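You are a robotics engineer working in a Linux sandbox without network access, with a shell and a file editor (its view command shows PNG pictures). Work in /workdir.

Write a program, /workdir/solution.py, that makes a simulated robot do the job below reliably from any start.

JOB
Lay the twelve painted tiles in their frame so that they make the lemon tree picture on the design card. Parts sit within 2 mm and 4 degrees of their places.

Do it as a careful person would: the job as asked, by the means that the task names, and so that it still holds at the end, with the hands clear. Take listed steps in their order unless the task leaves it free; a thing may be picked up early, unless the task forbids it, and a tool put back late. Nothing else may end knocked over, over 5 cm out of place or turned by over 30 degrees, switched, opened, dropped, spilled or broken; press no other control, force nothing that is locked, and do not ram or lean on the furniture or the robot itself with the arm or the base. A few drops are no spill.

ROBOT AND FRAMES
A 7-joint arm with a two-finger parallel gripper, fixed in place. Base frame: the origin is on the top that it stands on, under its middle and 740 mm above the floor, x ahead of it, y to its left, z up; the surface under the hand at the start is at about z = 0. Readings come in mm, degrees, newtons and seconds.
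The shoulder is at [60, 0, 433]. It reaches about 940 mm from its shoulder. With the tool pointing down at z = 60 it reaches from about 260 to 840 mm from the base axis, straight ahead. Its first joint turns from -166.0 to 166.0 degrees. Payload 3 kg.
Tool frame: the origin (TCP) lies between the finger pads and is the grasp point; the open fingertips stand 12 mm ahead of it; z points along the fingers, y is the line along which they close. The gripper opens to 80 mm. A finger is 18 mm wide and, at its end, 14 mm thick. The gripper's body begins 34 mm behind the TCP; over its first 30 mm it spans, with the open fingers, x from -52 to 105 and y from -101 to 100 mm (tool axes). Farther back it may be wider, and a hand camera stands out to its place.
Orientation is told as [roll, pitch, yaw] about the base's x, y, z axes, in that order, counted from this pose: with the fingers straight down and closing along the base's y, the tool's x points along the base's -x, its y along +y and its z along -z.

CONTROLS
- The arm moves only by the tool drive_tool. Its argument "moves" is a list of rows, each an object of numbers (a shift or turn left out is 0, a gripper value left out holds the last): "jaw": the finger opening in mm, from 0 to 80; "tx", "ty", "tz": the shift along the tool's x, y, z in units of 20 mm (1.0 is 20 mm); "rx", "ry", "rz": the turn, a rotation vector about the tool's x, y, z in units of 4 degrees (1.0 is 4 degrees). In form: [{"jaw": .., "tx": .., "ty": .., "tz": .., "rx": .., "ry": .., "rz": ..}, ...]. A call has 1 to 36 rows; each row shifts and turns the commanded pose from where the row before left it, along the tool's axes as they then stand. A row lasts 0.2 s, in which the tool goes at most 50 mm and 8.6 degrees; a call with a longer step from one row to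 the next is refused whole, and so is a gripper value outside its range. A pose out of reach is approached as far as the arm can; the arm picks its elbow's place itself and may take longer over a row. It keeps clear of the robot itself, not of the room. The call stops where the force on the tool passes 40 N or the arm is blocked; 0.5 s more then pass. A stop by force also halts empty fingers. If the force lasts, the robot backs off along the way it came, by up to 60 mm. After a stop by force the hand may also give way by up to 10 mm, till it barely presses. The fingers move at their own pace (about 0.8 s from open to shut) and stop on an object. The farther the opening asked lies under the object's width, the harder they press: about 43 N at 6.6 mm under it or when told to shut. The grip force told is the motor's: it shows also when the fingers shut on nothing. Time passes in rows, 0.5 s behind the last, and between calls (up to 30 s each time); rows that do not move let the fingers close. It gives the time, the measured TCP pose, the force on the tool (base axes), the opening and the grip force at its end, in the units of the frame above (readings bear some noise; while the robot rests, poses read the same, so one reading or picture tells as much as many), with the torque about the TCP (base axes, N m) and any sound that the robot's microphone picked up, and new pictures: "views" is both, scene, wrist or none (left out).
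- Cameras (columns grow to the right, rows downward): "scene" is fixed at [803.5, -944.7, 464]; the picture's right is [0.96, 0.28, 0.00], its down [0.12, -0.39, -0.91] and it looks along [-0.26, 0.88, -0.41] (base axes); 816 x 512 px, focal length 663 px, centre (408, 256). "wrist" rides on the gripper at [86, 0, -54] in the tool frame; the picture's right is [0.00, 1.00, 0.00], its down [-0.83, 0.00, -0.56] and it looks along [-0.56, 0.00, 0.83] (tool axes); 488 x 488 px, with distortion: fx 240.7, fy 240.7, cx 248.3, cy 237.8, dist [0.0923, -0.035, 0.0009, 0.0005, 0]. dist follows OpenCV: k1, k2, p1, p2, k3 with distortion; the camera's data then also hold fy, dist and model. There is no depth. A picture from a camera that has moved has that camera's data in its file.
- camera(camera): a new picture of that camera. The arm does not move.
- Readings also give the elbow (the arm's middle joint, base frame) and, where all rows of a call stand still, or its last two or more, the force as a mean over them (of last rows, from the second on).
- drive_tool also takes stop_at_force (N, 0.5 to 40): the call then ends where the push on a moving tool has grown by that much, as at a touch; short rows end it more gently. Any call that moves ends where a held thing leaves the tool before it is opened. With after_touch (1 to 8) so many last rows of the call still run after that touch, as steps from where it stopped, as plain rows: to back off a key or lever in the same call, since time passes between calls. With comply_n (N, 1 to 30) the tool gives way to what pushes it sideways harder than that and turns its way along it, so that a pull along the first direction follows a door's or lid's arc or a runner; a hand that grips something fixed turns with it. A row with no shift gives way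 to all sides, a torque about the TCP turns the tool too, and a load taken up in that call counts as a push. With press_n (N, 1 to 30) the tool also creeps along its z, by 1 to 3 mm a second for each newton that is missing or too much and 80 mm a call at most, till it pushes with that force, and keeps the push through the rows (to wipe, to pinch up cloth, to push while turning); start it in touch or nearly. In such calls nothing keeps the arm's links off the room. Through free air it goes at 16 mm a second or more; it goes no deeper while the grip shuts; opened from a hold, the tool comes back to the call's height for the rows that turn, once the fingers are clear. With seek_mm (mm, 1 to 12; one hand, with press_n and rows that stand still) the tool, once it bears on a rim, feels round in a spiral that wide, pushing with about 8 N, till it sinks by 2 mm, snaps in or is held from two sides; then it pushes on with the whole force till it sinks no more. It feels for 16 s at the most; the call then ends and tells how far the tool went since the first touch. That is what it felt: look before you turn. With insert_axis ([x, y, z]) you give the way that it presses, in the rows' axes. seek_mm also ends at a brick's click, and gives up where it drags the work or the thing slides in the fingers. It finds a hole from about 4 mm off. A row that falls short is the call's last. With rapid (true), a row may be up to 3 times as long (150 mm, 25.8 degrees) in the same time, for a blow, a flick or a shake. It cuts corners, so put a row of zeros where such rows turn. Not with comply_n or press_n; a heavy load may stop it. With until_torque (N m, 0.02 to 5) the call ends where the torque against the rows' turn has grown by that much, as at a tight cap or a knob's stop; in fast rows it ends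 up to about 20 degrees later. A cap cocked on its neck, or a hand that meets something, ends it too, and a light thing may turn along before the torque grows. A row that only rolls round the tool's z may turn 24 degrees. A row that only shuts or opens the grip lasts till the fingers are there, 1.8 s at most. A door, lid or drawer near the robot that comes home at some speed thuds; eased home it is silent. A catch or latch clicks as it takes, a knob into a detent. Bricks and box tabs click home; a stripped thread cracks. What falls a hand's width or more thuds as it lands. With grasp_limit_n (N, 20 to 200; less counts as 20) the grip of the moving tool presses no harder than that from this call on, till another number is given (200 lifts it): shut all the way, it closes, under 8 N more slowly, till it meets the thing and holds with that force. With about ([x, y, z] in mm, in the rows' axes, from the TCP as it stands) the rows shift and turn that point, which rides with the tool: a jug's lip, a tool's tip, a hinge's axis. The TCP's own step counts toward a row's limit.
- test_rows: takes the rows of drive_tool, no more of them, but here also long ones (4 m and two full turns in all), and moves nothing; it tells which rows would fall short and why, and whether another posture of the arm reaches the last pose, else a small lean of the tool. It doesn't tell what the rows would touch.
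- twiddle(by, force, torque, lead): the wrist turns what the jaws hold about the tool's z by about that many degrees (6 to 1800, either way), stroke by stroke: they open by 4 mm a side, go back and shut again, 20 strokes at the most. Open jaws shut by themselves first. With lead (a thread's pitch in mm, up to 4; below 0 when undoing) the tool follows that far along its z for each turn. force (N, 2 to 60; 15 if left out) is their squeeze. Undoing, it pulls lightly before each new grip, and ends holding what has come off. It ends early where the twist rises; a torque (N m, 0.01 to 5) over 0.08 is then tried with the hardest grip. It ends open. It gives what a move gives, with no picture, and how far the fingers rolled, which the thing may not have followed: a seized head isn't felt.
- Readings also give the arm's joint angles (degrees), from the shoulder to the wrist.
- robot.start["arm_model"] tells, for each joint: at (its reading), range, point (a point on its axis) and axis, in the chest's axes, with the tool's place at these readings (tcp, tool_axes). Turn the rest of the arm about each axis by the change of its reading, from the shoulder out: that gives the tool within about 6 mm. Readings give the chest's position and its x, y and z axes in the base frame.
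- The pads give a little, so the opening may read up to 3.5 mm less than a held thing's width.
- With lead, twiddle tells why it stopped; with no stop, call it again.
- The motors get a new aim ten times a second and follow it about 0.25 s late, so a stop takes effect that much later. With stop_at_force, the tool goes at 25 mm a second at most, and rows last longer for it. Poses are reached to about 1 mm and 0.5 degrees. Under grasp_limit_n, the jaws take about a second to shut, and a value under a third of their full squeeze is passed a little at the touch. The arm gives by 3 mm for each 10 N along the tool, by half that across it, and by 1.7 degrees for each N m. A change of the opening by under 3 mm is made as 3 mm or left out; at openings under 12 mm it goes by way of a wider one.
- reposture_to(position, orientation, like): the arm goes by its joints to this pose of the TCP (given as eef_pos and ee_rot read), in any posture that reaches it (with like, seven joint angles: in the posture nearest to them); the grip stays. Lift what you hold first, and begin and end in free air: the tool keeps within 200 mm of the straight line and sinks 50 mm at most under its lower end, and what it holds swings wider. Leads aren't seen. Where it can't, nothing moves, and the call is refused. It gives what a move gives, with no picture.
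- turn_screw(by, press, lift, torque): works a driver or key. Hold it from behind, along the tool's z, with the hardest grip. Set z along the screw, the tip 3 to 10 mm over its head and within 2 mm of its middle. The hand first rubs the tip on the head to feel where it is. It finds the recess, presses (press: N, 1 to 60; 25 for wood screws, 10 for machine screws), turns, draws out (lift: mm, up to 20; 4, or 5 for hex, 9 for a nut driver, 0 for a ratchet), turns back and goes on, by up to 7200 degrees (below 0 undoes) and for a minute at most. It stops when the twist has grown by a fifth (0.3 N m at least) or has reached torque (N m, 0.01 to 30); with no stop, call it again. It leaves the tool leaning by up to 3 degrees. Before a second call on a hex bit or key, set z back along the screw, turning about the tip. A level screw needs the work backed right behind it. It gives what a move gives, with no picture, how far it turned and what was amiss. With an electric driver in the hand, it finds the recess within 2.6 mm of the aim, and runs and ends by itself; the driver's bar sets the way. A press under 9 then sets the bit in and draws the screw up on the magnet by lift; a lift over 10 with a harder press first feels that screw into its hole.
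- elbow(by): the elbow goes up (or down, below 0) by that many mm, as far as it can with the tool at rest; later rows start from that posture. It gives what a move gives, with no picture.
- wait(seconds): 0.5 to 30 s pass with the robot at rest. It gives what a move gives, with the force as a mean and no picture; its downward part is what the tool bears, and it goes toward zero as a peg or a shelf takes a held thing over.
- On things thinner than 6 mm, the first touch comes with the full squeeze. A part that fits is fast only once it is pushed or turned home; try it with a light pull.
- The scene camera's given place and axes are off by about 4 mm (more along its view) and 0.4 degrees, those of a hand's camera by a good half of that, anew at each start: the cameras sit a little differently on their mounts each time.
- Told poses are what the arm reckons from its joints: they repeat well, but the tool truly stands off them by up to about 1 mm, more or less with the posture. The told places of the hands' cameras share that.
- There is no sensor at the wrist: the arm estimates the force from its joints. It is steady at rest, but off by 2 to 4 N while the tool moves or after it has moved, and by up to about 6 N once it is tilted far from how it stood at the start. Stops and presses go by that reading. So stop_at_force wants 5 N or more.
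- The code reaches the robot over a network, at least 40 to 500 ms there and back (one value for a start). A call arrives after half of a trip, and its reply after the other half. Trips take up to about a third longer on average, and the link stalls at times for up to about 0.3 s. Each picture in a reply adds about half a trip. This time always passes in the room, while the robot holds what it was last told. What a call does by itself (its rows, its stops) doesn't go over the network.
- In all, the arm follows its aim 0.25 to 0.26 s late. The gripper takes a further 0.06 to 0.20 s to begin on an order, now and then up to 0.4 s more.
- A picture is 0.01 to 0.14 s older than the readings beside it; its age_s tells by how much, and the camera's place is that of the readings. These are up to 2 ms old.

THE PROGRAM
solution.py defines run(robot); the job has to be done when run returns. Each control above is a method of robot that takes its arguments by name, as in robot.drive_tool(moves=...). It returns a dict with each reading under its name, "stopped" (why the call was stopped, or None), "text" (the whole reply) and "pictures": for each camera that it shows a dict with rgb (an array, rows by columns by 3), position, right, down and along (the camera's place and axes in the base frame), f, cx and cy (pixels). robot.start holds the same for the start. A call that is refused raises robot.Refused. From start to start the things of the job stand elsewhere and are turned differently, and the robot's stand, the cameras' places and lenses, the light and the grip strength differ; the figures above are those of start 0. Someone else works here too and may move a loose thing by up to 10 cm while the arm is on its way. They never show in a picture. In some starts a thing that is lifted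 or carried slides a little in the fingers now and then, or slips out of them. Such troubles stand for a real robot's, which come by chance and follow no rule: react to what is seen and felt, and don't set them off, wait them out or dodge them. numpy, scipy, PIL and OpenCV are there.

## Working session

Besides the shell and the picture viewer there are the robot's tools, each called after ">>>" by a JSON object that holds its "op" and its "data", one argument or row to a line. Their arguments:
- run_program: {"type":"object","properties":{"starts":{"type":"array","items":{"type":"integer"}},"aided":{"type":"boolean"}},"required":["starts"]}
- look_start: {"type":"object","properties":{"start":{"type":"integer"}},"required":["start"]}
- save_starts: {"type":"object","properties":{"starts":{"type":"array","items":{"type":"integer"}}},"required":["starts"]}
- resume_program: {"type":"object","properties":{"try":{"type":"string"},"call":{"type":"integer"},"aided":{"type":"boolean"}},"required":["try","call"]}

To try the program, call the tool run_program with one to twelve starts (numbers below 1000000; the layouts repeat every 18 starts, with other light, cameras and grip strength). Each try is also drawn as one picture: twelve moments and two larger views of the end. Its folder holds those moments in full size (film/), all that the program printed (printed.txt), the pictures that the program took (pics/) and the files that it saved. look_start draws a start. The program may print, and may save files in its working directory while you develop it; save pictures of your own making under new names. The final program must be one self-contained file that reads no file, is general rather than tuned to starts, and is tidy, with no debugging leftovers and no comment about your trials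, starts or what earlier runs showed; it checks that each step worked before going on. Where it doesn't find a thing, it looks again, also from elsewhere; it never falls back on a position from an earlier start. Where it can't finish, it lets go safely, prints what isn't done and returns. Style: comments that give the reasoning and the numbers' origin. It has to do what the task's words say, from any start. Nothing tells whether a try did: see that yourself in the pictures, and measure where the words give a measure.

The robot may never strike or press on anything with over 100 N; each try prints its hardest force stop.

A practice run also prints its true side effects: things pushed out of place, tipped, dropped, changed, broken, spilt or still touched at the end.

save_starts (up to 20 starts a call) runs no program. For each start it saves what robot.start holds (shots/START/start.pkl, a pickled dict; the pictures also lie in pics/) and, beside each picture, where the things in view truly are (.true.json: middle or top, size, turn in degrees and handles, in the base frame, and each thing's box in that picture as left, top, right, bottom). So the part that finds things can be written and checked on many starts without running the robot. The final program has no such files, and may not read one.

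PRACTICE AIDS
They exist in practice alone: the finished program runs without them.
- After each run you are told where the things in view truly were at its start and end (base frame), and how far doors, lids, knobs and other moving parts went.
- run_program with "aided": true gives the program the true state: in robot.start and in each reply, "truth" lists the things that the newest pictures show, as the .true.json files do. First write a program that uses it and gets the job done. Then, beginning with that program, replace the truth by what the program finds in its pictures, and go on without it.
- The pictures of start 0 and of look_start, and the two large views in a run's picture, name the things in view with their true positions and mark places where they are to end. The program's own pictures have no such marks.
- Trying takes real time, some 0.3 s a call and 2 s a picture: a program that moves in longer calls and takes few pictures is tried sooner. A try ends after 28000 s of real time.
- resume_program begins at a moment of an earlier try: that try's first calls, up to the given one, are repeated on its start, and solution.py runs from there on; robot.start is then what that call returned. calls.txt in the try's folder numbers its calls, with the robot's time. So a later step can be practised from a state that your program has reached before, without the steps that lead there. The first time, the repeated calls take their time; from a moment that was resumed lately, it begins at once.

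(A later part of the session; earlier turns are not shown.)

```bash
cd /workdir && cat src/a_head.py src/b_vision.py
```

```text
"""Lay twelve painted tiles in their frame as the design card shows them.

The picture is read off the card with the hand camera and cut into twelve cells. The cells
tell which tile is which and which way up it lies. A tile is taken by the top few millimetres
of its sides, so that it is already in its pocket when the fingertips come level with its
neighbours. One picture over the pocket measures both the held tile and the frame, so the
camera's and the arm's errors cancel. Each tile is looked at again once it is let go.

Lengths are in mm, angles in degrees. A pose is [x, y, z, roll, pitch, yaw] in the base frame.
The hand's own axes have z up when the fingers point down; its camera is then on the -x side.
"""
import collections
import contextlib
import copy
import itertools

import cv2
import numpy as np
from scipy.spatial.transform import Rotation

# Tiles, measured in hand camera pictures. Their pose is that of the middle of the painted face.
TILE = 54.0
TILE_THICK = 12.7           # they differ a little, from 12.0 to 13.4

# The frame. Its pose is that of the middle of the lattice's top. The widths come from
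# hand camera pictures, the heights from touching floor, ribs and rim with a fingertip.
COLUMNS, ROWS = 4, 3
PITCH = 58.0
POCKET = 55.5               # so a tile has 0.75 mm of play to each side
LINING = (238.0, 180.0)     # the grey lattice, out to the wooden rim
FRAME = (266.0, 208.0)
FLOOR_Z, RIB_Z, RIM_Z = 12.0, 18.0, 20.0
SEATED_Z = FLOOR_Z + TILE_THICK
CELLS = range(COLUMNS * ROWS)   # numbered row by row from the picture's top left
FACE_DOWN = -1                  # stands for the cell of a tile that has fallen on its face

# The card, measured in hand camera pictures. Its pose is that of the middle of its picture.
CARD_LEAN = 60.0
CARD_MIDDLE_Z = 126.5
CARD_CELL = 82.8
CARD_BORDER = 9.4           # width of the picture's blue border
CARD_WIDTH, CARD_DEPTH, CARD_HEIGHT = 360.0, 193.0, 265.0

# The hand, from the robot's description.
TIP = 12.0                  # fingertips under the TCP
CAMERA = np.array([-86.0, 0.0, 54.0])
CAMERA_LEAN = 34.0          # with the hand pitched by this the camera looks straight down
TOOL_AXES = np.diag([-1.0, 1.0, -1.0])      # the tool's axes in the hand's
SHOULDER = np.array([60.0, 0.0, 433.0])
UP = np.array([0.0, 0.0, 1.0])


# ---------------------------------------------------------------------------------------------
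# Poses and fitting
# ---------------------------------------------------------------------------------------------

def level(x, y, z, yaw):
    return np.array([x, y, z, 0.0, 0.0, yaw])


def axes(pose):
    """The axes of one pose or of many, as matrix columns."""
    return Rotation.from_euler("xyz", np.asarray(pose, float)[..., 3:], degrees=True).as_matrix()


def to_base(pose, points):
    return np.asarray(points, float) @ axes(pose).T + pose[:3]


def to_local(pose, points):
    return (np.asarray(points, float) - pose[:3]) @ axes(pose)


def wrap(angle, period=360.0):
    return (angle + period / 2) % period - period / 2


def pose_of(position, matrix, yaw_near=0.0):
    angles = Rotation.from_matrix(matrix).as_euler("xyz", degrees=True)
    angles[..., 2] = yaw_near + wrap(angles[..., 2] - yaw_near)
    return np.concatenate([position, angles], -1)


def spin(vector):
    return Rotation.from_rotvec(vector, degrees=True)


def leaning(position, lean, yaw):
    """Poses that are turned by yaw and then leant by a rotation vector in the base's axes."""
    return pose_of(position, (spin(lean) * spin(np.multiply.outer(yaw, UP))).as_matrix(), yaw)


def compose(outer, inner):
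    """The base pose of something whose pose is given in the axes of outer."""
    return pose_of(to_base(outer, inner[:3]), axes(outer) @ axes(inner), outer[5] + inner[5])


def relative(outer, pose):
    """A base pose told in the axes of outer."""
    return pose_of(to_local(outer, pose[:3]), axes(outer).T @ axes(pose), pose[5] - outer[5])


def inverse(pose):
    return relative(pose, np.zeros(6))


def shifted(pose, by):
    return pose + np.r_[by, 0.0, 0.0, 0.0]


def raised(pose, by):
    return shifted(pose, UP * by)


def heading(yaw):
    angle = np.radians(yaw)
    return np.stack([np.cos(angle), np.sin(angle), np.zeros_like(angle)], -1)


def bearing(point):
    """The direction in which the arm reaches for a point."""
    point = np.asarray(point)
    return np.degrees(np.arctan2(point[..., 1], point[..., 0] - SHOULDER[0]))


def apart(a, b):
    return float(np.hypot(a[0] - b[0], a[1] - b[1]))


def slope(pose):
    return np.degrees(np.arccos(np.clip(axes(pose)[..., 2, 2], -1.0, 1.0)))


def corners(low, high):
    return np.array(list(itertools.product(*zip(low, high))), float)


def grid(width, height, step):
    """Points of a centred rectangle in the xy plane, laid out like the pixels of a picture."""
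    nx, ny = round(width / step), round(height / step)
    x, y = np.meshgrid((np.arange(nx) - (nx - 1) / 2) * step, ((ny - 1) / 2 - np.arange(ny)) * step)
    return np.stack([x, y, np.zeros_like(x)], -1)


def cell_middle(cell, pitch=PITCH):
    row, column = divmod(cell, COLUMNS)
    return np.array([column - (COLUMNS - 1) / 2, (ROWS - 1) / 2 - row, 0.0]) * pitch


def fit(residuals, start, spread, expected=None, rounds=6, step=0.2):
    """Gauss-Newton fit of residuals that are scaled to about 1, with outliers weighed down.

    Each parameter is drawn to its expected value as if that were known within its spread;
    a spread of 0 holds it where it is.
    """
    x = np.array(start, float)
    expected = x.copy() if expected is None else np.asarray(expected, float)
    spread = np.asarray(spread, float)
    free = np.flatnonzero(spread)
    pull = 1.0 / spread[free] ** 2
    for _ in range(rounds):
        error = residuals(x)
        slopes = np.stack([residuals(x + step * np.eye(len(x))[i]) - error for i in free], 1) / step
        weighed = slopes / (1.0 + (error[:, None] / 2.0) ** 2)
        change = np.linalg.solve(weighed.T @ slopes + np.diag(pull),
                                 -weighed.T @ error - pull * (x - expected)[free])
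        x[free] += change
        if np.abs(change).max() < 0.02:
            break
    return x


# ---------------------------------------------------------------------------------------------
# Pictures
# ---------------------------------------------------------------------------------------------

FAR_OFF = 3000.0    # a pixel position that stands for anything far outside the picture


def finger_hulls(hand, jaw):
    """Pad and stem of both fingers, each as the corners of a convex piece."""
    half = jaw / 2
    pad = corners((-10, half - 1, -TIP), (10, half + 15, 12))
    stem = np.r_[corners((-10, half + 5, 8), (10, half + 16, 12)),
                 corners((-12, half, 26), (12, half + 28, 40))]
    return [to_base(hand, piece * [1, side, 1]) for piece in (pad, stem) for side in (1, -1)]


def told_place(picture):
    """The camera's pose as the picture tells it, with x to the right, y down and z ahead."""
    return pose_of(picture["position"], np.stack([picture["right"], picture["down"], picture["along"]], 1))


class View:
    """A picture with its camera. The hand's camera is placed by the hand's pose and its mount."""

    def __init__(self, picture, hand=None, mount=None, jaw=None):
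        self.rgb = picture["rgb"].astype(np.float32)
        self.lens = picture
        self.hand, self.jaw = hand, jaw
        self.open = np.ones(self.rgb.shape[:2], np.uint8)
        self.place(told_place(picture) if hand is None else compose(hand, mount))
        if hand is not None:    # the hand's body fills the picture's lower edge
            body = self.project(to_base(hand, (-22.0, 0.0, 34.0)))
            self.open[int(body[1]) - 8:] = 0

    def place(self, camera):
        self.origin, self.axes = camera[:3], axes(camera)

    def project(self, points):
        """Pixels of base points; far outside the picture for points that the lens cannot see."""
        local = (np.asarray(points, float) - self.origin) @ self.axes
        depth = np.maximum(local[..., 2], 1.0)
        x, y = local[..., 0] / depth, local[..., 1] / depth
        r2 = x * x + y * y
        if "dist" in self.lens:
            k1, k2, p1, p2, k3 = self.lens["dist"]
            r2 = np.minimum(r2, 2.2)    # the polynomial folds back beyond the picture's corners
            gain = 1 + r2 * (k1 + r2 * (k2 + r2 * k3))
            x, y = (x * gain + 2 * p1 * x * y + p2 * (r2 + 2 * x * x),
                    y * gain + 2 * p2 * x * y + p1 * (r2 + 2 * y * y))
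        pixels = np.stack([self.lens["cx"] + self.lens["f"] * x,
                           self.lens["cy"] + self.lens.get("fy", self.lens["f"]) * y], -1)
        return np.where(local[..., 2:] > 1.0, np.clip(pixels, -FAR_OFF, FAR_OFF), FAR_OFF)

    def ray(self, pixel):
        """Direction through a pixel, without the distortion: good enough for a first guess."""
        x, y = (np.asarray(pixel) - (self.lens["cx"], self.lens["cy"])) / self.lens["f"]
        return self.axes @ (x, y, 1.0)

    def middle_on_table(self):
        """A point of the table round which a picture from above shows the most."""
        ray = self.ray((self.lens["cx"], self.lens["cy"] - 60.0))
        return self.origin - ray * self.origin[2] / min(ray[2], -0.5)

    def without(self, hulls):
        """A copy of this view that leaves out what convex things hide, and some pixels round them."""
        view = copy.copy(self)
        view.open = self.open.copy()
        for hull in hulls:
            # Corners may lie behind the camera, so take what is in front of it of all lines between them.
            pixels = self.project(np.linspace(hull[:, None], hull[None], 25)).reshape(-1, 2)
            pixels = pixels[np.abs(pixels).max(1) < FAR_OFF]
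            if len(pixels):
                border = cv2.convexHull(np.round(pixels).astype(np.int32))
                cv2.fillConvexPoly(view.open, border, 0)
                cv2.polylines(view.open, [border], True, 0, 4)
        return view

    def coarseness(self, point):
        """The width of a pixel at a point, in mm."""
        return float(np.linalg.norm(point[:3] - self.origin) / self.lens["f"])

    def sample(self, points, image=None):
        """Values of the picture (or an image made of it) at a 2-D array of base points,
        and which of the points are in sight."""
        pixels = self.project(points).astype(np.float32)
        values = cv2.remap(self.rgb if image is None else image, pixels, None, cv2.INTER_LINEAR,
                           borderMode=cv2.BORDER_REPLICATE)
        return values, cv2.remap(self.open, pixels, None, cv2.INTER_NEAREST) > 0


def blur(image, sigma):
    return cv2.GaussianBlur(image, (0, 0), sigma, borderType=cv2.BORDER_REFLECT)


class Edges:
    """Where a picture shows the edges of a flat model.

    Each model point has a normal in the model's xy plane along which a grey image gets brighter,
    or a colour image changes in any way. The steepest rise within reach of the point is taken,
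    if it is at least least per mm.
    """

    def __init__(self, view, image, pose, points, normals, reach, least):
        self.view = view
        self.model_normals = normals
        along = np.cross(UP, normals)
        offsets = np.linspace(-reach, reach, 25)
        across = points[:, None] + offsets[:, None] * normals[:, None]
        strips = [view.sample(to_base(pose, across + t * along[:, None]), image)
                  for t in (-3.0, -1.5, 0.0, 1.5, 3.0)]
        rise = np.gradient(np.mean([values for values, _ in strips], 0), offsets, axis=1)
        rise = cv2.blur(rise, (5, 1), borderType=cv2.BORDER_REPLICATE)
        if rise.ndim == 3:
            rise = np.linalg.norm(rise, axis=2)
        top = np.clip(rise.argmax(1), 1, len(offsets) - 2)
        before, peak, after = (rise[np.arange(len(top)), top + i] for i in (-1, 0, 1))
        self.in_sight = np.all([seen for _, seen in strips], (0, 2))
        self.found = self.in_sight & (peak > least) & (peak >= before) & (peak >= after)
        between = 0.5 * (before - after) / np.minimum(before - 2 * peak + after, -1e-6)
        spot = points + (offsets[top] + between * (offsets[1] - offsets[0]))[:, None] * normals
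        self.points = points[self.found]
        self.pixels = view.project(to_base(pose, spot[self.found]))
        tangent = view.project(to_base(pose, (spot + along)[self.found])) - self.pixels
        self.normals = tangent[:, ::-1] * (1, -1) / np.linalg.norm(tangent, axis=1)[:, None]

    def misses(self, pose):
        """How many pixels each found edge lies off the model at this pose."""
        return ((self.view.project(to_base(pose, self.points)) - self.pixels) * self.normals).sum(1)


def outline(width, height, spacing, short=6.0):
    """Points along the sides of a centred rectangle, short of its corners, and outward normals."""
    points, normals = [], []
    for normal, depth, length in (((1, 0, 0), width, height), ((-1, 0, 0), width, height),
                                  ((0, 1, 0), height, width), ((0, -1, 0), height, width)):
        for t in np.linspace(short - length / 2, length / 2 - short, round(length / spacing)):
            points.append(np.multiply(normal, depth / 2) + t * np.cross(UP, normal))
            normals.append(normal)
    return np.array(points), np.array(normals, float)


# ---------------------------------------------------------------------------------------------
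# The card
# ---------------------------------------------------------------------------------------------

def card_pose(x, y, yaw):
    return np.array([x, y, CARD_MIDDLE_Z, CARD_LEAN, 0.0, yaw])


def card_hull(card):
    """The corners of the card and of its prop's foot."""
    front, run = -card[2] / np.tan(np.radians(CARD_LEAN)), CARD_HEIGHT / np.tan(np.radians(CARD_LEAN))
    return to_base(level(*card[:2], 0.0, card[5]),
                   [(side * CARD_WIDTH / 2, front + y, z) for side in (-1, 1)
                    for y, z in ((0.0, 0.0), (run, CARD_HEIGHT), (run, 0.0))])


def fit_card(view, pose, spread):
    """Fit the edges of the blue border. Gives the pose and the share of the border that fits."""
    width, height = COLUMNS * CARD_CELL, ROWS * CARD_CELL
    outer, outward = outline(width, height, 10.0, 16.0)
    points = np.r_[outer + 0.3 * outward, outer - CARD_BORDER * outward]    # 0.3: a printed hairline
    normals = np.r_[outward, -outward]
    red = np.ascontiguousarray(view.rgb[..., 0])    # dark in the border, bright on both sides
    expected = pose
    for reach in (9.0, 5.0, 3.0):
        edges = Edges(view, red, pose, points, normals, reach, 3.0)
        if edges.found.sum() < 20:
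            return pose, 0.0
        pose = fit(lambda p: edges.misses(p) / (reach / 10), pose, spread, expected)
    return pose, np.sum(np.abs(edges.misses(pose)) < 1.5) / len(points)


def find_card(view):
    """The card's pose from its blue border, or None."""
< truncated lines 348-401 >
...'s detail at the scale of grain (mm), freed of its lighting and scaled to unit size."""
    weight = seen.astype(np.float32)

    def smooth(image, sigma):
        total = blur(image * weight[..., None], sigma / FACE_STEP).reshape(image.shape)
        return total / (blur(weight, sigma / FACE_STEP)[..., None] + 1e-4)

    colour = face @ CHANNELS.T
    detail = smooth(colour, grain) - smooth(colour, 4 * grain)
    # Shadow and glare weaken parts of a face, so the contrast is evened out.
    power = smooth(np.mean(detail ** 2, -1, keepdims=True), 5.0)
    detail = (detail / np.sqrt(power + 0.3 * power[seen].mean() + 1e-6))[::2, ::2][seen[::2, ::2]]
    return detail.ravel() / (np.sqrt(np.mean(detail ** 2)) + 1e-6)


def tile_hull(tile, depth=TILE_THICK):
    return to_base(tile, corners((-TILE / 2, -TILE / 2, -depth), (TILE / 2, TILE / 2, 0.0)))


def in_sight(view, tile):
    return view.sample(to_base(tile, FACE[::4, ::4]))[1].mean() > 0.7


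def fit_face(view, face, pose, spread):
    """Move a tile's pose until its face fits the picture. Gives the pose and the correlation."""
    def look(p):
        return view.sample(to_base(p, FACE))

    expected, match = pose, 0.0
    for grain in (2.5, np.clip(0.8 * view.coarseness(pose), 1.0, 2.0)):
        seen = look(pose)[1]
        if seen.mean() < 0.5:
            return pose, 0.0
        wanted = pattern(face, seen, grain)
        # Neighbouring samples are not independent, hence the weight well under 1 / noise.
        pose = fit(lambda p: (pattern(look(p)[0], seen, grain) - wanted) / (0.8 * grain),
                   pose, spread, expected, rounds=10, step=0.25)
        match = float(np.mean(pattern(look(pose)[0], seen, grain) * wanted))
        if match < 0.45:
            break
    return pose, match


def fit_outline(view, pose, spread):
    """Refine a tile's pose by its outline, which is truer than the painting (good to 1 mm).

    Also gives the number of outline points that fit.
    """
    points, outward = outline(TILE, TILE, 3.5, 5.0)
    # A side that shows as a thin strip has two edges that cannot be told apart, so it is left out.
    # The paint runs 0.7 mm down a side that shows; elsewhere the rounded edge makes the outline.
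    to_camera = to_local(pose, view.origin) - points
    strip = (SEATED_Z - RIB_Z) * (to_camera * outward).sum(1) / to_camera[:, 2]
    clear = (strip < 0.0) | (strip > 2.0)
    points, outward = (points - np.outer(np.where(strip > 0.0, 0.7, 0.3), UP))[clear], outward[clear]
    expected = pose
    for reach in (1.8, 1.4, 1.2):   # well short of a neighbour's edge, 4 mm away
        edges = Edges(view, view.rgb, pose, points, outward, reach, 8.0)
        if edges.found.sum() < 20:
            return pose, 0
        pose = fit(lambda p: edges.misses(p) / (0.25 * reach), pose, spread, expected, step=0.05)
    return pose, np.sum(np.abs(edges.misses(pose)) < 0.5)


def measure_tile(view, face, guesses, spread, least=STILL_THERE):
    """The pose of the tile with this face if it lies near one of the guesses, else None."""
    poses, best = [], least
    for guess in guesses:
        # The painting alone may put the height 5 mm wrong, so the guess's own height is tried too.
        fits = [fit_face(view, face, guess, freedom) for freedom in sorted({FLAT, spread})]
        match = max(match for _, match in fits)
        if match > best:
            poses, best = [pose for pose, other in fits if other > match - 0.06], match
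        if best > 0.93:     # the sun still matches by up to 0.9 when it is a quarter turn off
            break
    if not poses:
        return None
    if view.coarseness(poses[0]) > 1.0:
        return poses[0]
    return max((fit_outline(view, pose, spread) for pose in poses), key=lambda found: found[1])[0]


def top_view(view, middle, height, size, step):
    """The level plane at a height as seen from straight above, and where it is in sight."""
    points = grid(size, size, step / 2) + (middle[0], middle[1], height)
    image, seen = view.sample(points)
    shape = (len(points) // 2,) * 2
    return (cv2.resize(image, shape, interpolation=cv2.INTER_AREA),
            cv2.resize(seen.astype(np.float32), shape, interpolation=cv2.INTER_AREA) > 0.9)


def turned(image, yaw):
    """A top view with the direction yaw made its right, by a turn about its middle."""
    middle = (len(image) - 1) / 2
    matrix = cv2.getRotationMatrix2D((middle, middle), -float(yaw), 1.0)
    return cv2.warpAffine(image, matrix, image.shape[1::-1], borderMode=cv2.BORDER_REPLICATE)


def window_pose(middle, height, yaw, step, image, window, row, column):
    """The pose of a window whose top left corner is at (row, column) of a turned top view."""
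    x = (column + window[1] / 2 - image.shape[1] / 2) * step
    y = (image.shape[0] / 2 - row - window[0] / 2) * step
    return compose(level(middle[0], middle[1], height, yaw), level(x, y, 0.0, 0.0))


def unit_rows(patches):
    patches = patches - patches.mean((1, 2), keepdims=True)
    rows = patches.reshape(len(patches), -1)
    return rows / (np.linalg.norm(rows, axis=1, keepdims=True) + 1e-6)


def spot_tiles(view, faces, cells, middle, size, height=TILE_THICK):
    """For each of the cells, the few rough poses at which a picture looks most like its tile."""
    count = 12
    step = FACE_SIZE / count
    image, seen = top_view(view, middle, height, size, step)
    image = blur(image, 0.6)
    # Bare wood is of one hue, and every tile has several: only such places are worth trying.
    hue = np.log((image[..., 2] + 20) / (image[..., 0] + 20))
    box = (count - 2, count - 2)
    varied = cv2.blur(hue ** 2, box) - cv2.blur(hue, box) ** 2 > 0.07 ** 2
    worth = (varied & (cv2.blur(seen.astype(np.float32), box) > 0.8)).astype(np.float32)
    small = [blur(cv2.resize(faces[cell], (count, count), interpolation=cv2.INTER_AREA), 0.6)
             for cell in cells]
    wanted = unit_rows(np.array([np.rot90(face, k) for face in small for k in range(4)]))
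    hits = {cell: [] for cell in cells}
    for yaw in np.arange(0.0, 90.0, 10.0):
        windows = np.lib.stride_tricks.sliding_window_view(turned(image, yaw), (count, count, 3))
        inside = turned(worth, yaw)[count // 2:, count // 2:][:len(windows), :len(windows)]
        rows, columns = np.nonzero(inside > 0.5)
        if not len(rows):
            continue
        scores = np.concatenate([unit_rows(windows[rows[i:i + 4000], columns[i:i + 4000], 0]) @ wanted.T
                                 for i in range(0, len(rows), 4000)])
        for index, best in enumerate(scores.argmax(0)):
            pose = window_pose(middle, height, yaw, step, image, (count, count), rows[best], columns[best])
            pose[5] += 90.0 * (index % 4)
            hits[cells[index // 4]].append((scores[best, index], pose))
    spots = {cell: [] for cell in cells}
    for cell in cells:
        for score, pose in sorted(hits[cell], key=lambda hit: -hit[0]):
            known = any(apart(pose, other) < 15 and abs(wrap(pose[5] - other[5])) < 45 for other in spots[cell])
            if score > 0.6 and not known and len(spots[cell]) < 4:
                spots[cell].append(pose)
    return spots


def colour_kinds(image):
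    """How much each pixel looks like the frame's brown rim, its grey lattice and the table."""
    # Log ratios to green hardly change with the light. Measured (red, blue): rim (0.3, -0.35),
    # table (0.2, -0.6), lattice (0, 0), each within about 0.08 in red and 0.2 in blue.
    red, blue = (np.log((image[..., i] + 8) / (image[..., 1] + 8)) for i in (0, 2))
    brown = np.clip((red + 0.3 * blue - 0.07) / 0.08, 0, 1) * (blue < -0.1)
    grey = np.clip((0.3 - np.abs(red) - np.abs(blue)) / 0.15, 0, 1)
    wood = (1 - brown) * (blue < -0.3) * (red > 0.03)
    return np.dstack([brown, grey, wood]).astype(np.float32)


def fit_back(view, pose):
    """Fit a tile's outline to a patch of one colour. Gives the share that fits, and the pose."""
    size = TILE - 0.6 * view.coarseness(pose)   # the blurred edge is not of the patch's colour
    points, outward = outline(size, size, 3.5, 5.0)
    view, smooth, expected = copy.copy(view), blur(view.rgb, 0.6), pose
    view.open = np.ones_like(view.open)     # the tile may lie right against something that is left out
    for reach in (9.0, 5.0, 3.0, 3.0):
        # A tile's sides and the rim differ from its back only in brightness, but so does a shadow
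        # on the back. So each pixel is compared with that part of the back's middle which is nearest.
        middle, sigma = np.zeros(view.open.shape, np.float32), 5.0 / view.coarseness(pose)
        inner = (TILE / 2 - reach - 2.0) * np.array([(1, 1, 0), (1, -1, 0), (-1, -1, 0), (-1, 1, 0)])
        cv2.fillConvexPoly(middle, np.int32(view.project(to_base(pose, inner))), 1.0)
        clay = blur(smooth * middle[..., None], sigma) / (blur(middle, sigma)[..., None] + 1e-9)
        alike = np.exp(-np.sum((smooth / (clay + 1.0) - 1.0) ** 2, -1) / 0.3 ** 2)
        edges = Edges(view, alike, pose, points, -outward, reach, 0.08)
        if edges.found.sum() < 20:
            return 0.0, pose
        pose = fit(lambda p: edges.misses(p) / (0.1 * reach), pose, ANYHOW, expected)
    return np.sum(np.abs(edges.misses(pose)) < 1.0) / len(points), pose


def find_back(view, near, size):
    """The pose of a tile that lies on its face, within a square of this size round near, or None.

    Its back is bare clay. That has the hue of the frame's rim, but is over twice as wide.
    """
    step = 3.0
    brown = colour_kinds(blur(view.rgb, 0.6))[..., 0]
    image, seen = top_view(view, near, SEATED_Z, size, step)
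    depth = step * cv2.distanceTransform(np.uint8(seen & (colour_kinds(image)[..., 0] > 0.9)), cv2.DIST_L2, 3)
    count, patches = cv2.connectedComponents(np.uint8(depth > TILE / 3))
    for patch in range(1, count):
        row, column = np.unravel_index((depth * (patches == patch)).argmax(), depth.shape)
        middle = window_pose(near, SEATED_Z, 0.0, step, image, (1, 1), row, column)
        share, pose = max((fit_back(view, level(*middle[:3], near[5] + turn)) for turn in range(-36, 37, 18)),
                          key=lambda found: found[0])
        if share > 0.65 and 0.0 < pose[2] < 2 * SEATED_Z and view.sample(to_base(pose, FACE), brown)[0].mean() > 0.9:
            return pose
    return None


# ---------------------------------------------------------------------------------------------
# The frame
# ---------------------------------------------------------------------------------------------

def spot_frame(view, middle, size, filled=()):
    """The rough pose, up to half a turn, at which a picture looks most like the frame.

    Also gives a score, which is 1 for a whole frame in plain sight and near 0 for no frame.
    """
    step = 4.0
    image, seen = top_view(view, middle, RIB_Z, size, step)
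    kinds = colour_kinds(image) * seen[..., None]

    def within(points, extent):
        return np.all(np.abs(points[..., :2]) < np.divide(extent, 2), -1)

    points = grid(FRAME[0] + 38, FRAME[1] + 40, 1.0)
    whole, lining = within(points, FRAME), within(points, LINING)
    votes = np.zeros(points.shape, np.float32)
    votes[lining] = np.array([-1.0, 1.0, -1.0]) * 0.35 / lining.sum()
    for cell in filled:     # a tile may show any colour but the table's
        votes[within(points - cell_middle(cell), (PITCH, PITCH))] *= (0, 0, 1)
    votes[whole & ~lining] = np.array([1.0, -1.0, -1.0]) * 0.45 / (whole & ~lining).sum()
    votes[~whole] = np.array([0.0, -1.0, 1.0]) * 0.2 / (~whole).sum()
    votes = cv2.resize(votes, None, fx=1 / step, fy=1 / step, interpolation=cv2.INTER_AREA) * step ** 2

    def attempt(yaw):
        scores = cv2.matchTemplate(turned(kinds, yaw), votes, cv2.TM_CCORR)
        row, column = np.unravel_index(scores.argmax(), scores.shape)
        return (window_pose(middle, RIB_Z, yaw, step, kinds, votes.shape, row, column),
                float(scores[row, column]))

    rough = max(map(attempt, np.arange(0, 360 if filled else 180, 6)), key=lambda hit: hit[1])[0]
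    return max(map(attempt, rough[5] + np.arange(-4, 5)), key=lambda hit: hit[1])


def lattice_edges(view, pose, empty, reach):
    """The rims of the empty pockets: the ribs' tops are brighter than the walls and the floor."""
    points, outward = outline(POCKET, POCKET, 9.0, 8.0)
    return Edges(view, view.rgb.mean(-1), pose,
                 np.concatenate([points + cell_middle(cell) for cell in empty]),
                 np.tile(outward, (len(empty), 1)), reach, 6.0)


def seat_pose(frame, cell):
    return compose(frame, level(*cell_middle(cell)[:2], SEATED_Z - RIB_Z, 0.0))


def measure_frame(view, guess, laid):
    """The frame's pose if it lies within some 6 mm of the guess, else None.

    laid holds the faces of the tiles in it, by cell. Those tiles give its pose to within their
    play, and the rims of the empty pockets then give it to about 0.1 mm.
    """
    guess, spread = level(*guess[:2], RIB_Z, guess[5]), (10.0, 10.0, 0.5, 0.2, 0.2, 3.0)
    shown = [cell for cell in laid if in_sight(view, seat_pose(guess, cell))]
    tiles = {cell: measure_tile(view, laid[cell], [seat_pose(guess, cell)], FLAT) for cell in shown}
    tiles = {cell: tile for cell, tile in tiles.items() if tile is not None}
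    if 2 * len(tiles) < len(shown):
        return None

    def tile_misses(pose):
        return np.ravel([tile_hull(seat_pose(pose, cell))[1::2, :2] - tile_hull(tile)[1::2, :2]
                         for cell, tile in tiles.items()])

    pose = fit(tile_misses, guess, spread) if tiles else guess
    empty, count = [cell for cell in CELLS if cell not in laid], 0
    for reach in ((3.5, 2.0, 1.2) if tiles else (7.0, 4.0, 2.0, 1.2)) if empty else ():
        # Next to a tile so little of a rib shows that only the shortest reach finds its edge.
        bare = view.without(tile_hull(seat_pose(pose, cell), SEATED_Z - RIB_Z) for cell in laid)
        edges = lattice_edges(bare, pose, empty, reach)
        count = edges.found.sum()
        if count >= 6:
            pose = fit(lambda p: np.r_[edges.misses(p) / (0.25 * reach), tile_misses(p)],
                       pose, spread, guess, step=0.05)
    if len(tiles) > 1 or tiles and count >= 6:
        return pose
    if count < 20:
        return None
    # Edges of every direction have to fit. They would do so one pocket further on too,
    # but there the rim would not be brown.
    fitting = np.zeros(len(edges.found), bool)
    fitting[edges.found] = np.abs(edges.misses(pose)) < 1.0
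    sides = [edges.in_sight & (edges.model_normals @ heading(yaw) > 0.5) for yaw in (0, 90, 180, 270)]
    rim, seen = view.sample(to_base(pose, outline(*np.add(FRAME, LINING) / 2, 6.0)[0] + (RIM_Z - RIB_Z) * UP)[None])
    if all(fitting[side].sum() >= 0.4 * side.sum() for side in sides) and fitting.sum() >= 20 \
            and colour_kinds(rim)[seen, 0].sum() > 0.7 * seen.sum():
        return pose
    return None
```

```bash
cd /workdir && sed -n 172,235p src/b_vision.py; cat dev/t_i2.py; cat dev/show.py; cat src/z_debug.py
```

```text
def find_card(view):
    """The card's pose from its blue border, or None."""
    red, green, blue = np.moveaxis(blur(view.rgb, 0.7), -1, 0)
    mask = ((blue > 1.5 * red + 10) & (blue > 1.15 * green) & (view.open > 0)).astype(np.uint8)
    distance = cv2.distanceTransform(1 - mask, cv2.DIST_L2, 5)
    ring, _ = outline(COLUMNS * CARD_CELL - CARD_BORDER, ROWS * CARD_CELL - CARD_BORDER, 20.0)

    def off_blue(pose):
        pixels, seen = view.sample(to_base(pose, ring)[None], distance)
        return np.where(seen, pixels * view.coarseness(pose), 15.0)[0]

    # Try the card at all distances and turns behind each of the largest blue patches.
    boxes = cv2.connectedComponentsWithStats(cv2.dilate(mask, np.ones((5, 5), np.uint8)))[2][1:]
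    guesses = []
    for left, top, width, height, _ in sorted(boxes, key=lambda box: -box[2] * box[3])[:3]:
        ray = view.ray((left + width / 2, top + height / 2))
        facing = np.degrees(np.arctan2(ray[1], ray[0])) - 90
        for far, turn in itertools.product(np.geomspace(200, 2500, 48), range(-70, 71, 14)):
            guesses.append(card_pose(*(view.origin + far * ray)[:2], facing + turn))
    guesses.sort(key=lambda pose: np.minimum(off_blue(pose), 30.0).mean())
    best, best_share = None, 0.3    # the arm or the picture's edge may hide half of the border
    for guess in guesses[:6]:
        rough = fit(lambda p: off_blue(p) / 4.0, guess, (60, 60, 8, 0, 0, 20), rounds=25, step=0.5)
        pose, share = fit_card(view, rough, (30, 30, 8, 1, 0.5, 10))
        if share > best_share and abs(pose[2] - CARD_MIDDLE_Z) < 30:
            best, best_share = pose, share
    return best


# ---------------------------------------------------------------------------------------------
# The tiles
# ---------------------------------------------------------------------------------------------

FACE_STEP = 0.75            # mm between the samples of a tile's face
FACE_SIZE = TILE - 4.0      # without the rounded edge and what blurs in over it
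FACE = grid(FACE_SIZE, FACE_SIZE, FACE_STEP)
# A tile correlates with its own cell by over 0.8, or 0.6 under a lamp's glare, and with others by
# under 0.6. So finding a tile takes a better match than seeing it again where it is expected.
FOUND, STILL_THERE = 0.8, 0.6
# Brightness, red against green, and yellow against blue. Glare is white, so brightness counts half.
CHANNELS = np.array([[0.29, 0.29, 0.29], [0.71, -0.71, 0.0], [0.41, 0.41, -0.82]], np.float32)

# How far a pose may be off a guess: flat on a level surface, or lying anyhow.
FLAT = (10.0, 10.0, 0.0, 0.0, 0.0, 15.0)
ANYHOW = (10.0, 10.0, 12.0, 15.0, 15.0, 15.0)


def read_design(view, card):
    """The twelve faces as the card shows them. A tile lacks the part of its cell in the joint."""
    faces = [view.sample(to_base(card, FACE * CARD_CELL / PITCH + cell_middle(cell, CARD_CELL)))
             for cell in CELLS]
    return [face for face, _ in faces], min(seen.mean() for _, seen in faces)


def pattern(face, seen, grain):
    """A face's detail at the scale of grain (mm), freed of its lighting and scaled to unit size."""
    weight = seen.astype(np.float32)

    def smooth(image, sigma):
        total = blur(image * weight[..., None], sigma / FACE_STEP).reshape(image.shape)
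        return total / (blur(weight, sigma / FACE_STEP)[..., None] + 1e-4)

from show import *
import time, lib_old
files=sorted(glob.glob('/workdir/runs/034_start46/v0[5-9]*.pkl'))+[f for f in sorted(glob.glob('/workdir/runs/02[0-6]_start*/v*.pkl'))]
part=int(sys.argv[1])
for f in files[part::2]:
    run,n=f.split('/')[-2],int(f[-7:-4])
    try: v,t,d=load(run,n)
    except Exception: continue
    if d['held'] or t.card is None: continue
    truth=t.loose.get(-1)
    if truth is None and run[:3]!='034' and v.hand[2]<120: continue
    class J: table=t; held=None
    w=Job.seen_past(J,v,-1)
    near=np.r_[v.middle_on_table(),0,0,0]; size=900. if v.hand[2]>200 else 400.
    t0=time.time(); p=find_back(w,near,size); t1=time.time()-t0; q=lib_old.find_back(w,near,size)
    if p is not None or q is not None: print(run,n,'c',round(v.coarseness(p if p is not None else q),1),'new',p,'old',q,f'{t1:.1f}s',flush=True)
import sys,pickle,glob; sys.path.insert(0,'/workdir/dev')
from lib import *
from PIL import Image
np.set_printoptions(precision=1, suppress=True, linewidth=200)
def load(run,n):
    d=pickle.load(open(glob.glob(f'/workdir/runs/{run}*')[0]+f'/v{n:03d}.pkl','rb')); t=Table(np.zeros(6)); t.__dict__.update(d['table'])
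    return View(d['pic'],d['hand'],d['mount'],d['jaw']),t,d
def sheet(ims,cols=3):
    while len(ims)%cols: ims.append(ims[0]*0)
    Image.fromarray(np.vstack([np.hstack(ims[i:i+cols]) for i in range(0,len(ims),cols)]).astype(np.uint8)).save('/workdir/dev/t.png')
if __name__=='__main__':
    ims=[];run=None
    for a in sys.argv[1:]:
        if '_' in a: run=a; continue
        im=load(run,int(a))[2]['pic']['rgb'][:440].copy(); cv2.putText(im,f'{run} {a}',(4,14),0,0.5,(255,255,255),1); ims.append(im)
    sheet(ims,min(3,len(ims)))


import pickle, sys
np.set_printoptions(precision=1, suppress=True, linewidth=200)
DROP = 0.0
_log = open("log.txt", "w")
_print = print
def print(*a):
    _print(*a, file=_log, flush=True)
    if str(a[0]).startswith(("Looking", "Done", "Not done")) and "test" not in str(a[0]): _print(*a)
_state = dict(t=0.0, n=0)
_take = Arm.take
def _take2(self, reply):
    _take(self, reply); _state["t"] = reply["time"]; _state["reply"] = reply
    if reply.get("stopped") and "as much as was asked" not in reply["stopped"]: print("    STOP", reply["stopped"][:75], self.pose, reply["ft_force"])
Arm.take = _take2
_look = Arm.look
def _look2(self):
    v = _look(self); _state["n"] += 1
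    pickle.dump(dict(pic=v.lens, hand=v.hand, mount=self.mount, jaw=self.jaw, table=_state["job"].table.__dict__, held=_state["job"].held), open(f"v{_state['n']:03d}.pkl", "wb"))
    print(f"    [{_state['t']:.0f}s] look {_state['n']} at", self.pose, "q", np.round(self.joints).astype(int))
    return v
Arm.look = _look2
_drive = Arm.drive
def _drive2(self, poses, jaw=None, **o):
    r = _drive(self, poses, jaw, **o)
    if not r and not o and not _state["reply"]["stopped"]: print("    SHORT", poses[-1], self.pose, np.round(self.joints), _state["reply"]["text"][:300])
    return r
Arm.drive = _drive2
_cf = Arm.can_follow
def _cf2(self, w):
    r = _cf(self, w)
    if not r: print("    REFUSED", np.array(w)[-1])
    return r
Arm.can_follow = _cf2
def _wrap(cls, name, show=lambda s, a, r: ""):
    f = getattr(cls, name)
    def g(self, *a, **k):
        r = f(self, *a, **k); print(f"  [{_state['t']:.0f}s] {name}", [x for x in a if isinstance(x, int)], r, show(self, a, r)); return r
    setattr(cls, name, g)
def _off(s, c, p):
    o = relative(s.table.seat(c), p); o[5] = wrap(o[5]); return o
_wrap(Job, "read_card", lambda s, a, r: s.table.card)
_wrap(Job, "calibrate", lambda s, a, r: (np.round(s.arm.mount, 2).tolist(), s.table.frame))
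_wrap(Arm, "wipe", lambda s, a, r: (a[0], s.pose, _state["reply"]["ft_force"]))
_wrap(Arm, "feel", lambda s, a, r: (sys._getframe(2).f_code.co_name, "off", s.pose - a[0], "held", _state["job"].held and _state["job"].held[1]))
_wrap(Arm, "unwind", lambda s, a, r: np.round(s.joints))
_wrap(Job, "search_tiles", lambda s, a, r: s.table.missing())
_wrap(Job, "find_frame", lambda s, a, r: s.table.frame)
_wrap(Job, "locate", lambda s, a, r: ("SEAT", _off(s, a[1], r)) if a[1] in s.table.laid else "ASTRAY" if a[1] in s.table.astray() else "")
_wrap(Job, "inspect", lambda s, a, r: (len(s.table.laid), {c: _off(s, c, s.table.loose[c]) for c in s.table.astray()}))
_wrap(Job, "take", lambda s, a, r: (s.arm.jaw, a[1]))
_wrap(Job, "put_down", lambda s, a, r: a[0])
_init = Job.__init__
def _init2(self, robot):
    _state["job"] = self; _state["rng"] = np.random.default_rng(int(abs(robot.start["pictures"]["scene"]["position"][0]) * 100) + SEED); _init(self, robot)
Job.__init__ = _init2
SEED = 0
_put_in = Job.put_in
def _put_in2(self, cell, grip):
    rng = _state["rng"]
    if rng.random() < DROP:
        for _ in range(20):
            kind = rng.random()
            if kind < 0.3: spot = compose(self.table.seat(cell), level(*rng.uniform(-9, 9, 2), 0, rng.uniform(-4, 4))); up = 15.0
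            elif kind < 0.55:
                p = rng.uniform(-1, 1, 2); p /= np.abs(p).max()
                spot = compose(self.table.frame, level(*(p * (np.divide(FRAME, 2) + rng.uniform(-3, 22))), 0, rng.uniform(-180, 180))); up = 0.0
            else: spot = compose(self.table.frame, level(*rng.uniform(-1, 1, 2) * (150, 122), 0, rng.uniform(-180, 180) if kind < 0.7 else 90 * rng.integers(4) + rng.uniform(-8, 8))); up = 0.0
            hand = raised(setting_down(spot, self.held[1]), HOVER - up)
            if self.go(hand):
                self.arm.set_jaw(62.0); print("  DROPPED", cell, relative(self.table.frame, spot)); raise Trouble("test drop")
    _put_in(self, cell, grip)
Job.put_in = _put_in2

FLIP = 0.0
MOVE = 0.0
_wrap(Job, "turn_one")
_fb = find_back
def find_back(view, near, size):
    if _state.get("fake") is not None: return measure_tile(view, _state["job"].table.faces[_state["fake"]], [near], ANYHOW)
    return _fb(view, near, size)
_ts = Job.take_stock
def _ts2(self, target):
    _state["fake"] = None; _ts(self, target)
Job.take_stock = _ts2
_step = Job.step
def _step2(self):
    rng, t = _state["rng"], self.table
    if FLIP and FACE_DOWN not in t.loose and not t.missing() and not t.astray() and rng.random() < FLIP:
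        for cell in rng.permutation(list(t.loose)).tolist():
            t.loose[FACE_DOWN] = t.loose.pop(cell); _state["fake"] = cell
            if t.turnover(t.loose[FACE_DOWN]) is not None or next(t.stopovers(FACE_DOWN), None):
                print("  FLIPPING", cell)
                for _ in range(3):
                    if _state["fake"] is not None and not self.turn_one(): self.shift_one([FACE_DOWN])
                print("  FLIPPED", cell, t.loose.get(FACE_DOWN)); self.attempts[FACE_DOWN, "turn"] = self.attempts[FACE_DOWN, "shift"] = 0
                if _state["fake"] is None:
                    if FACE_DOWN in t.loose and rng.random() < 0.6:
                        hold = level(0, 0, 5.0, 0); pick = compose(t.loose[FACE_DOWN], hold)
                        if self.go(raised(pick, HOVER), OPEN_JAW) and self.take(FACE_DOWN, hold):
                            for _ in range(20):
                                spot = compose(t.frame, level(*rng.uniform(-1, 1, 2) * (150, 122), 0, rng.uniform(-180, 180)))
                                if self.go(raised(setting_down(spot, self.held[1]), HOVER - 15)):
                                    self.arm.set_jaw(62.0); print("  DROPPED back", relative(t.frame, spot)); raise Trouble("test drop")
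                    break
            _state["fake"] = None; t.loose[cell] = t.loose.pop(FACE_DOWN)
    if MOVE and rng.random() < MOVE:
        d = rng.uniform(15, 100) * heading(rng.uniform(0, 360))
        t.frame = t.frame + np.r_[d, 0, 0, rng.uniform(-25, 25)]; print("  MOVED frame belief", t.frame)
    return _step(self)
Job.step = _step2
```

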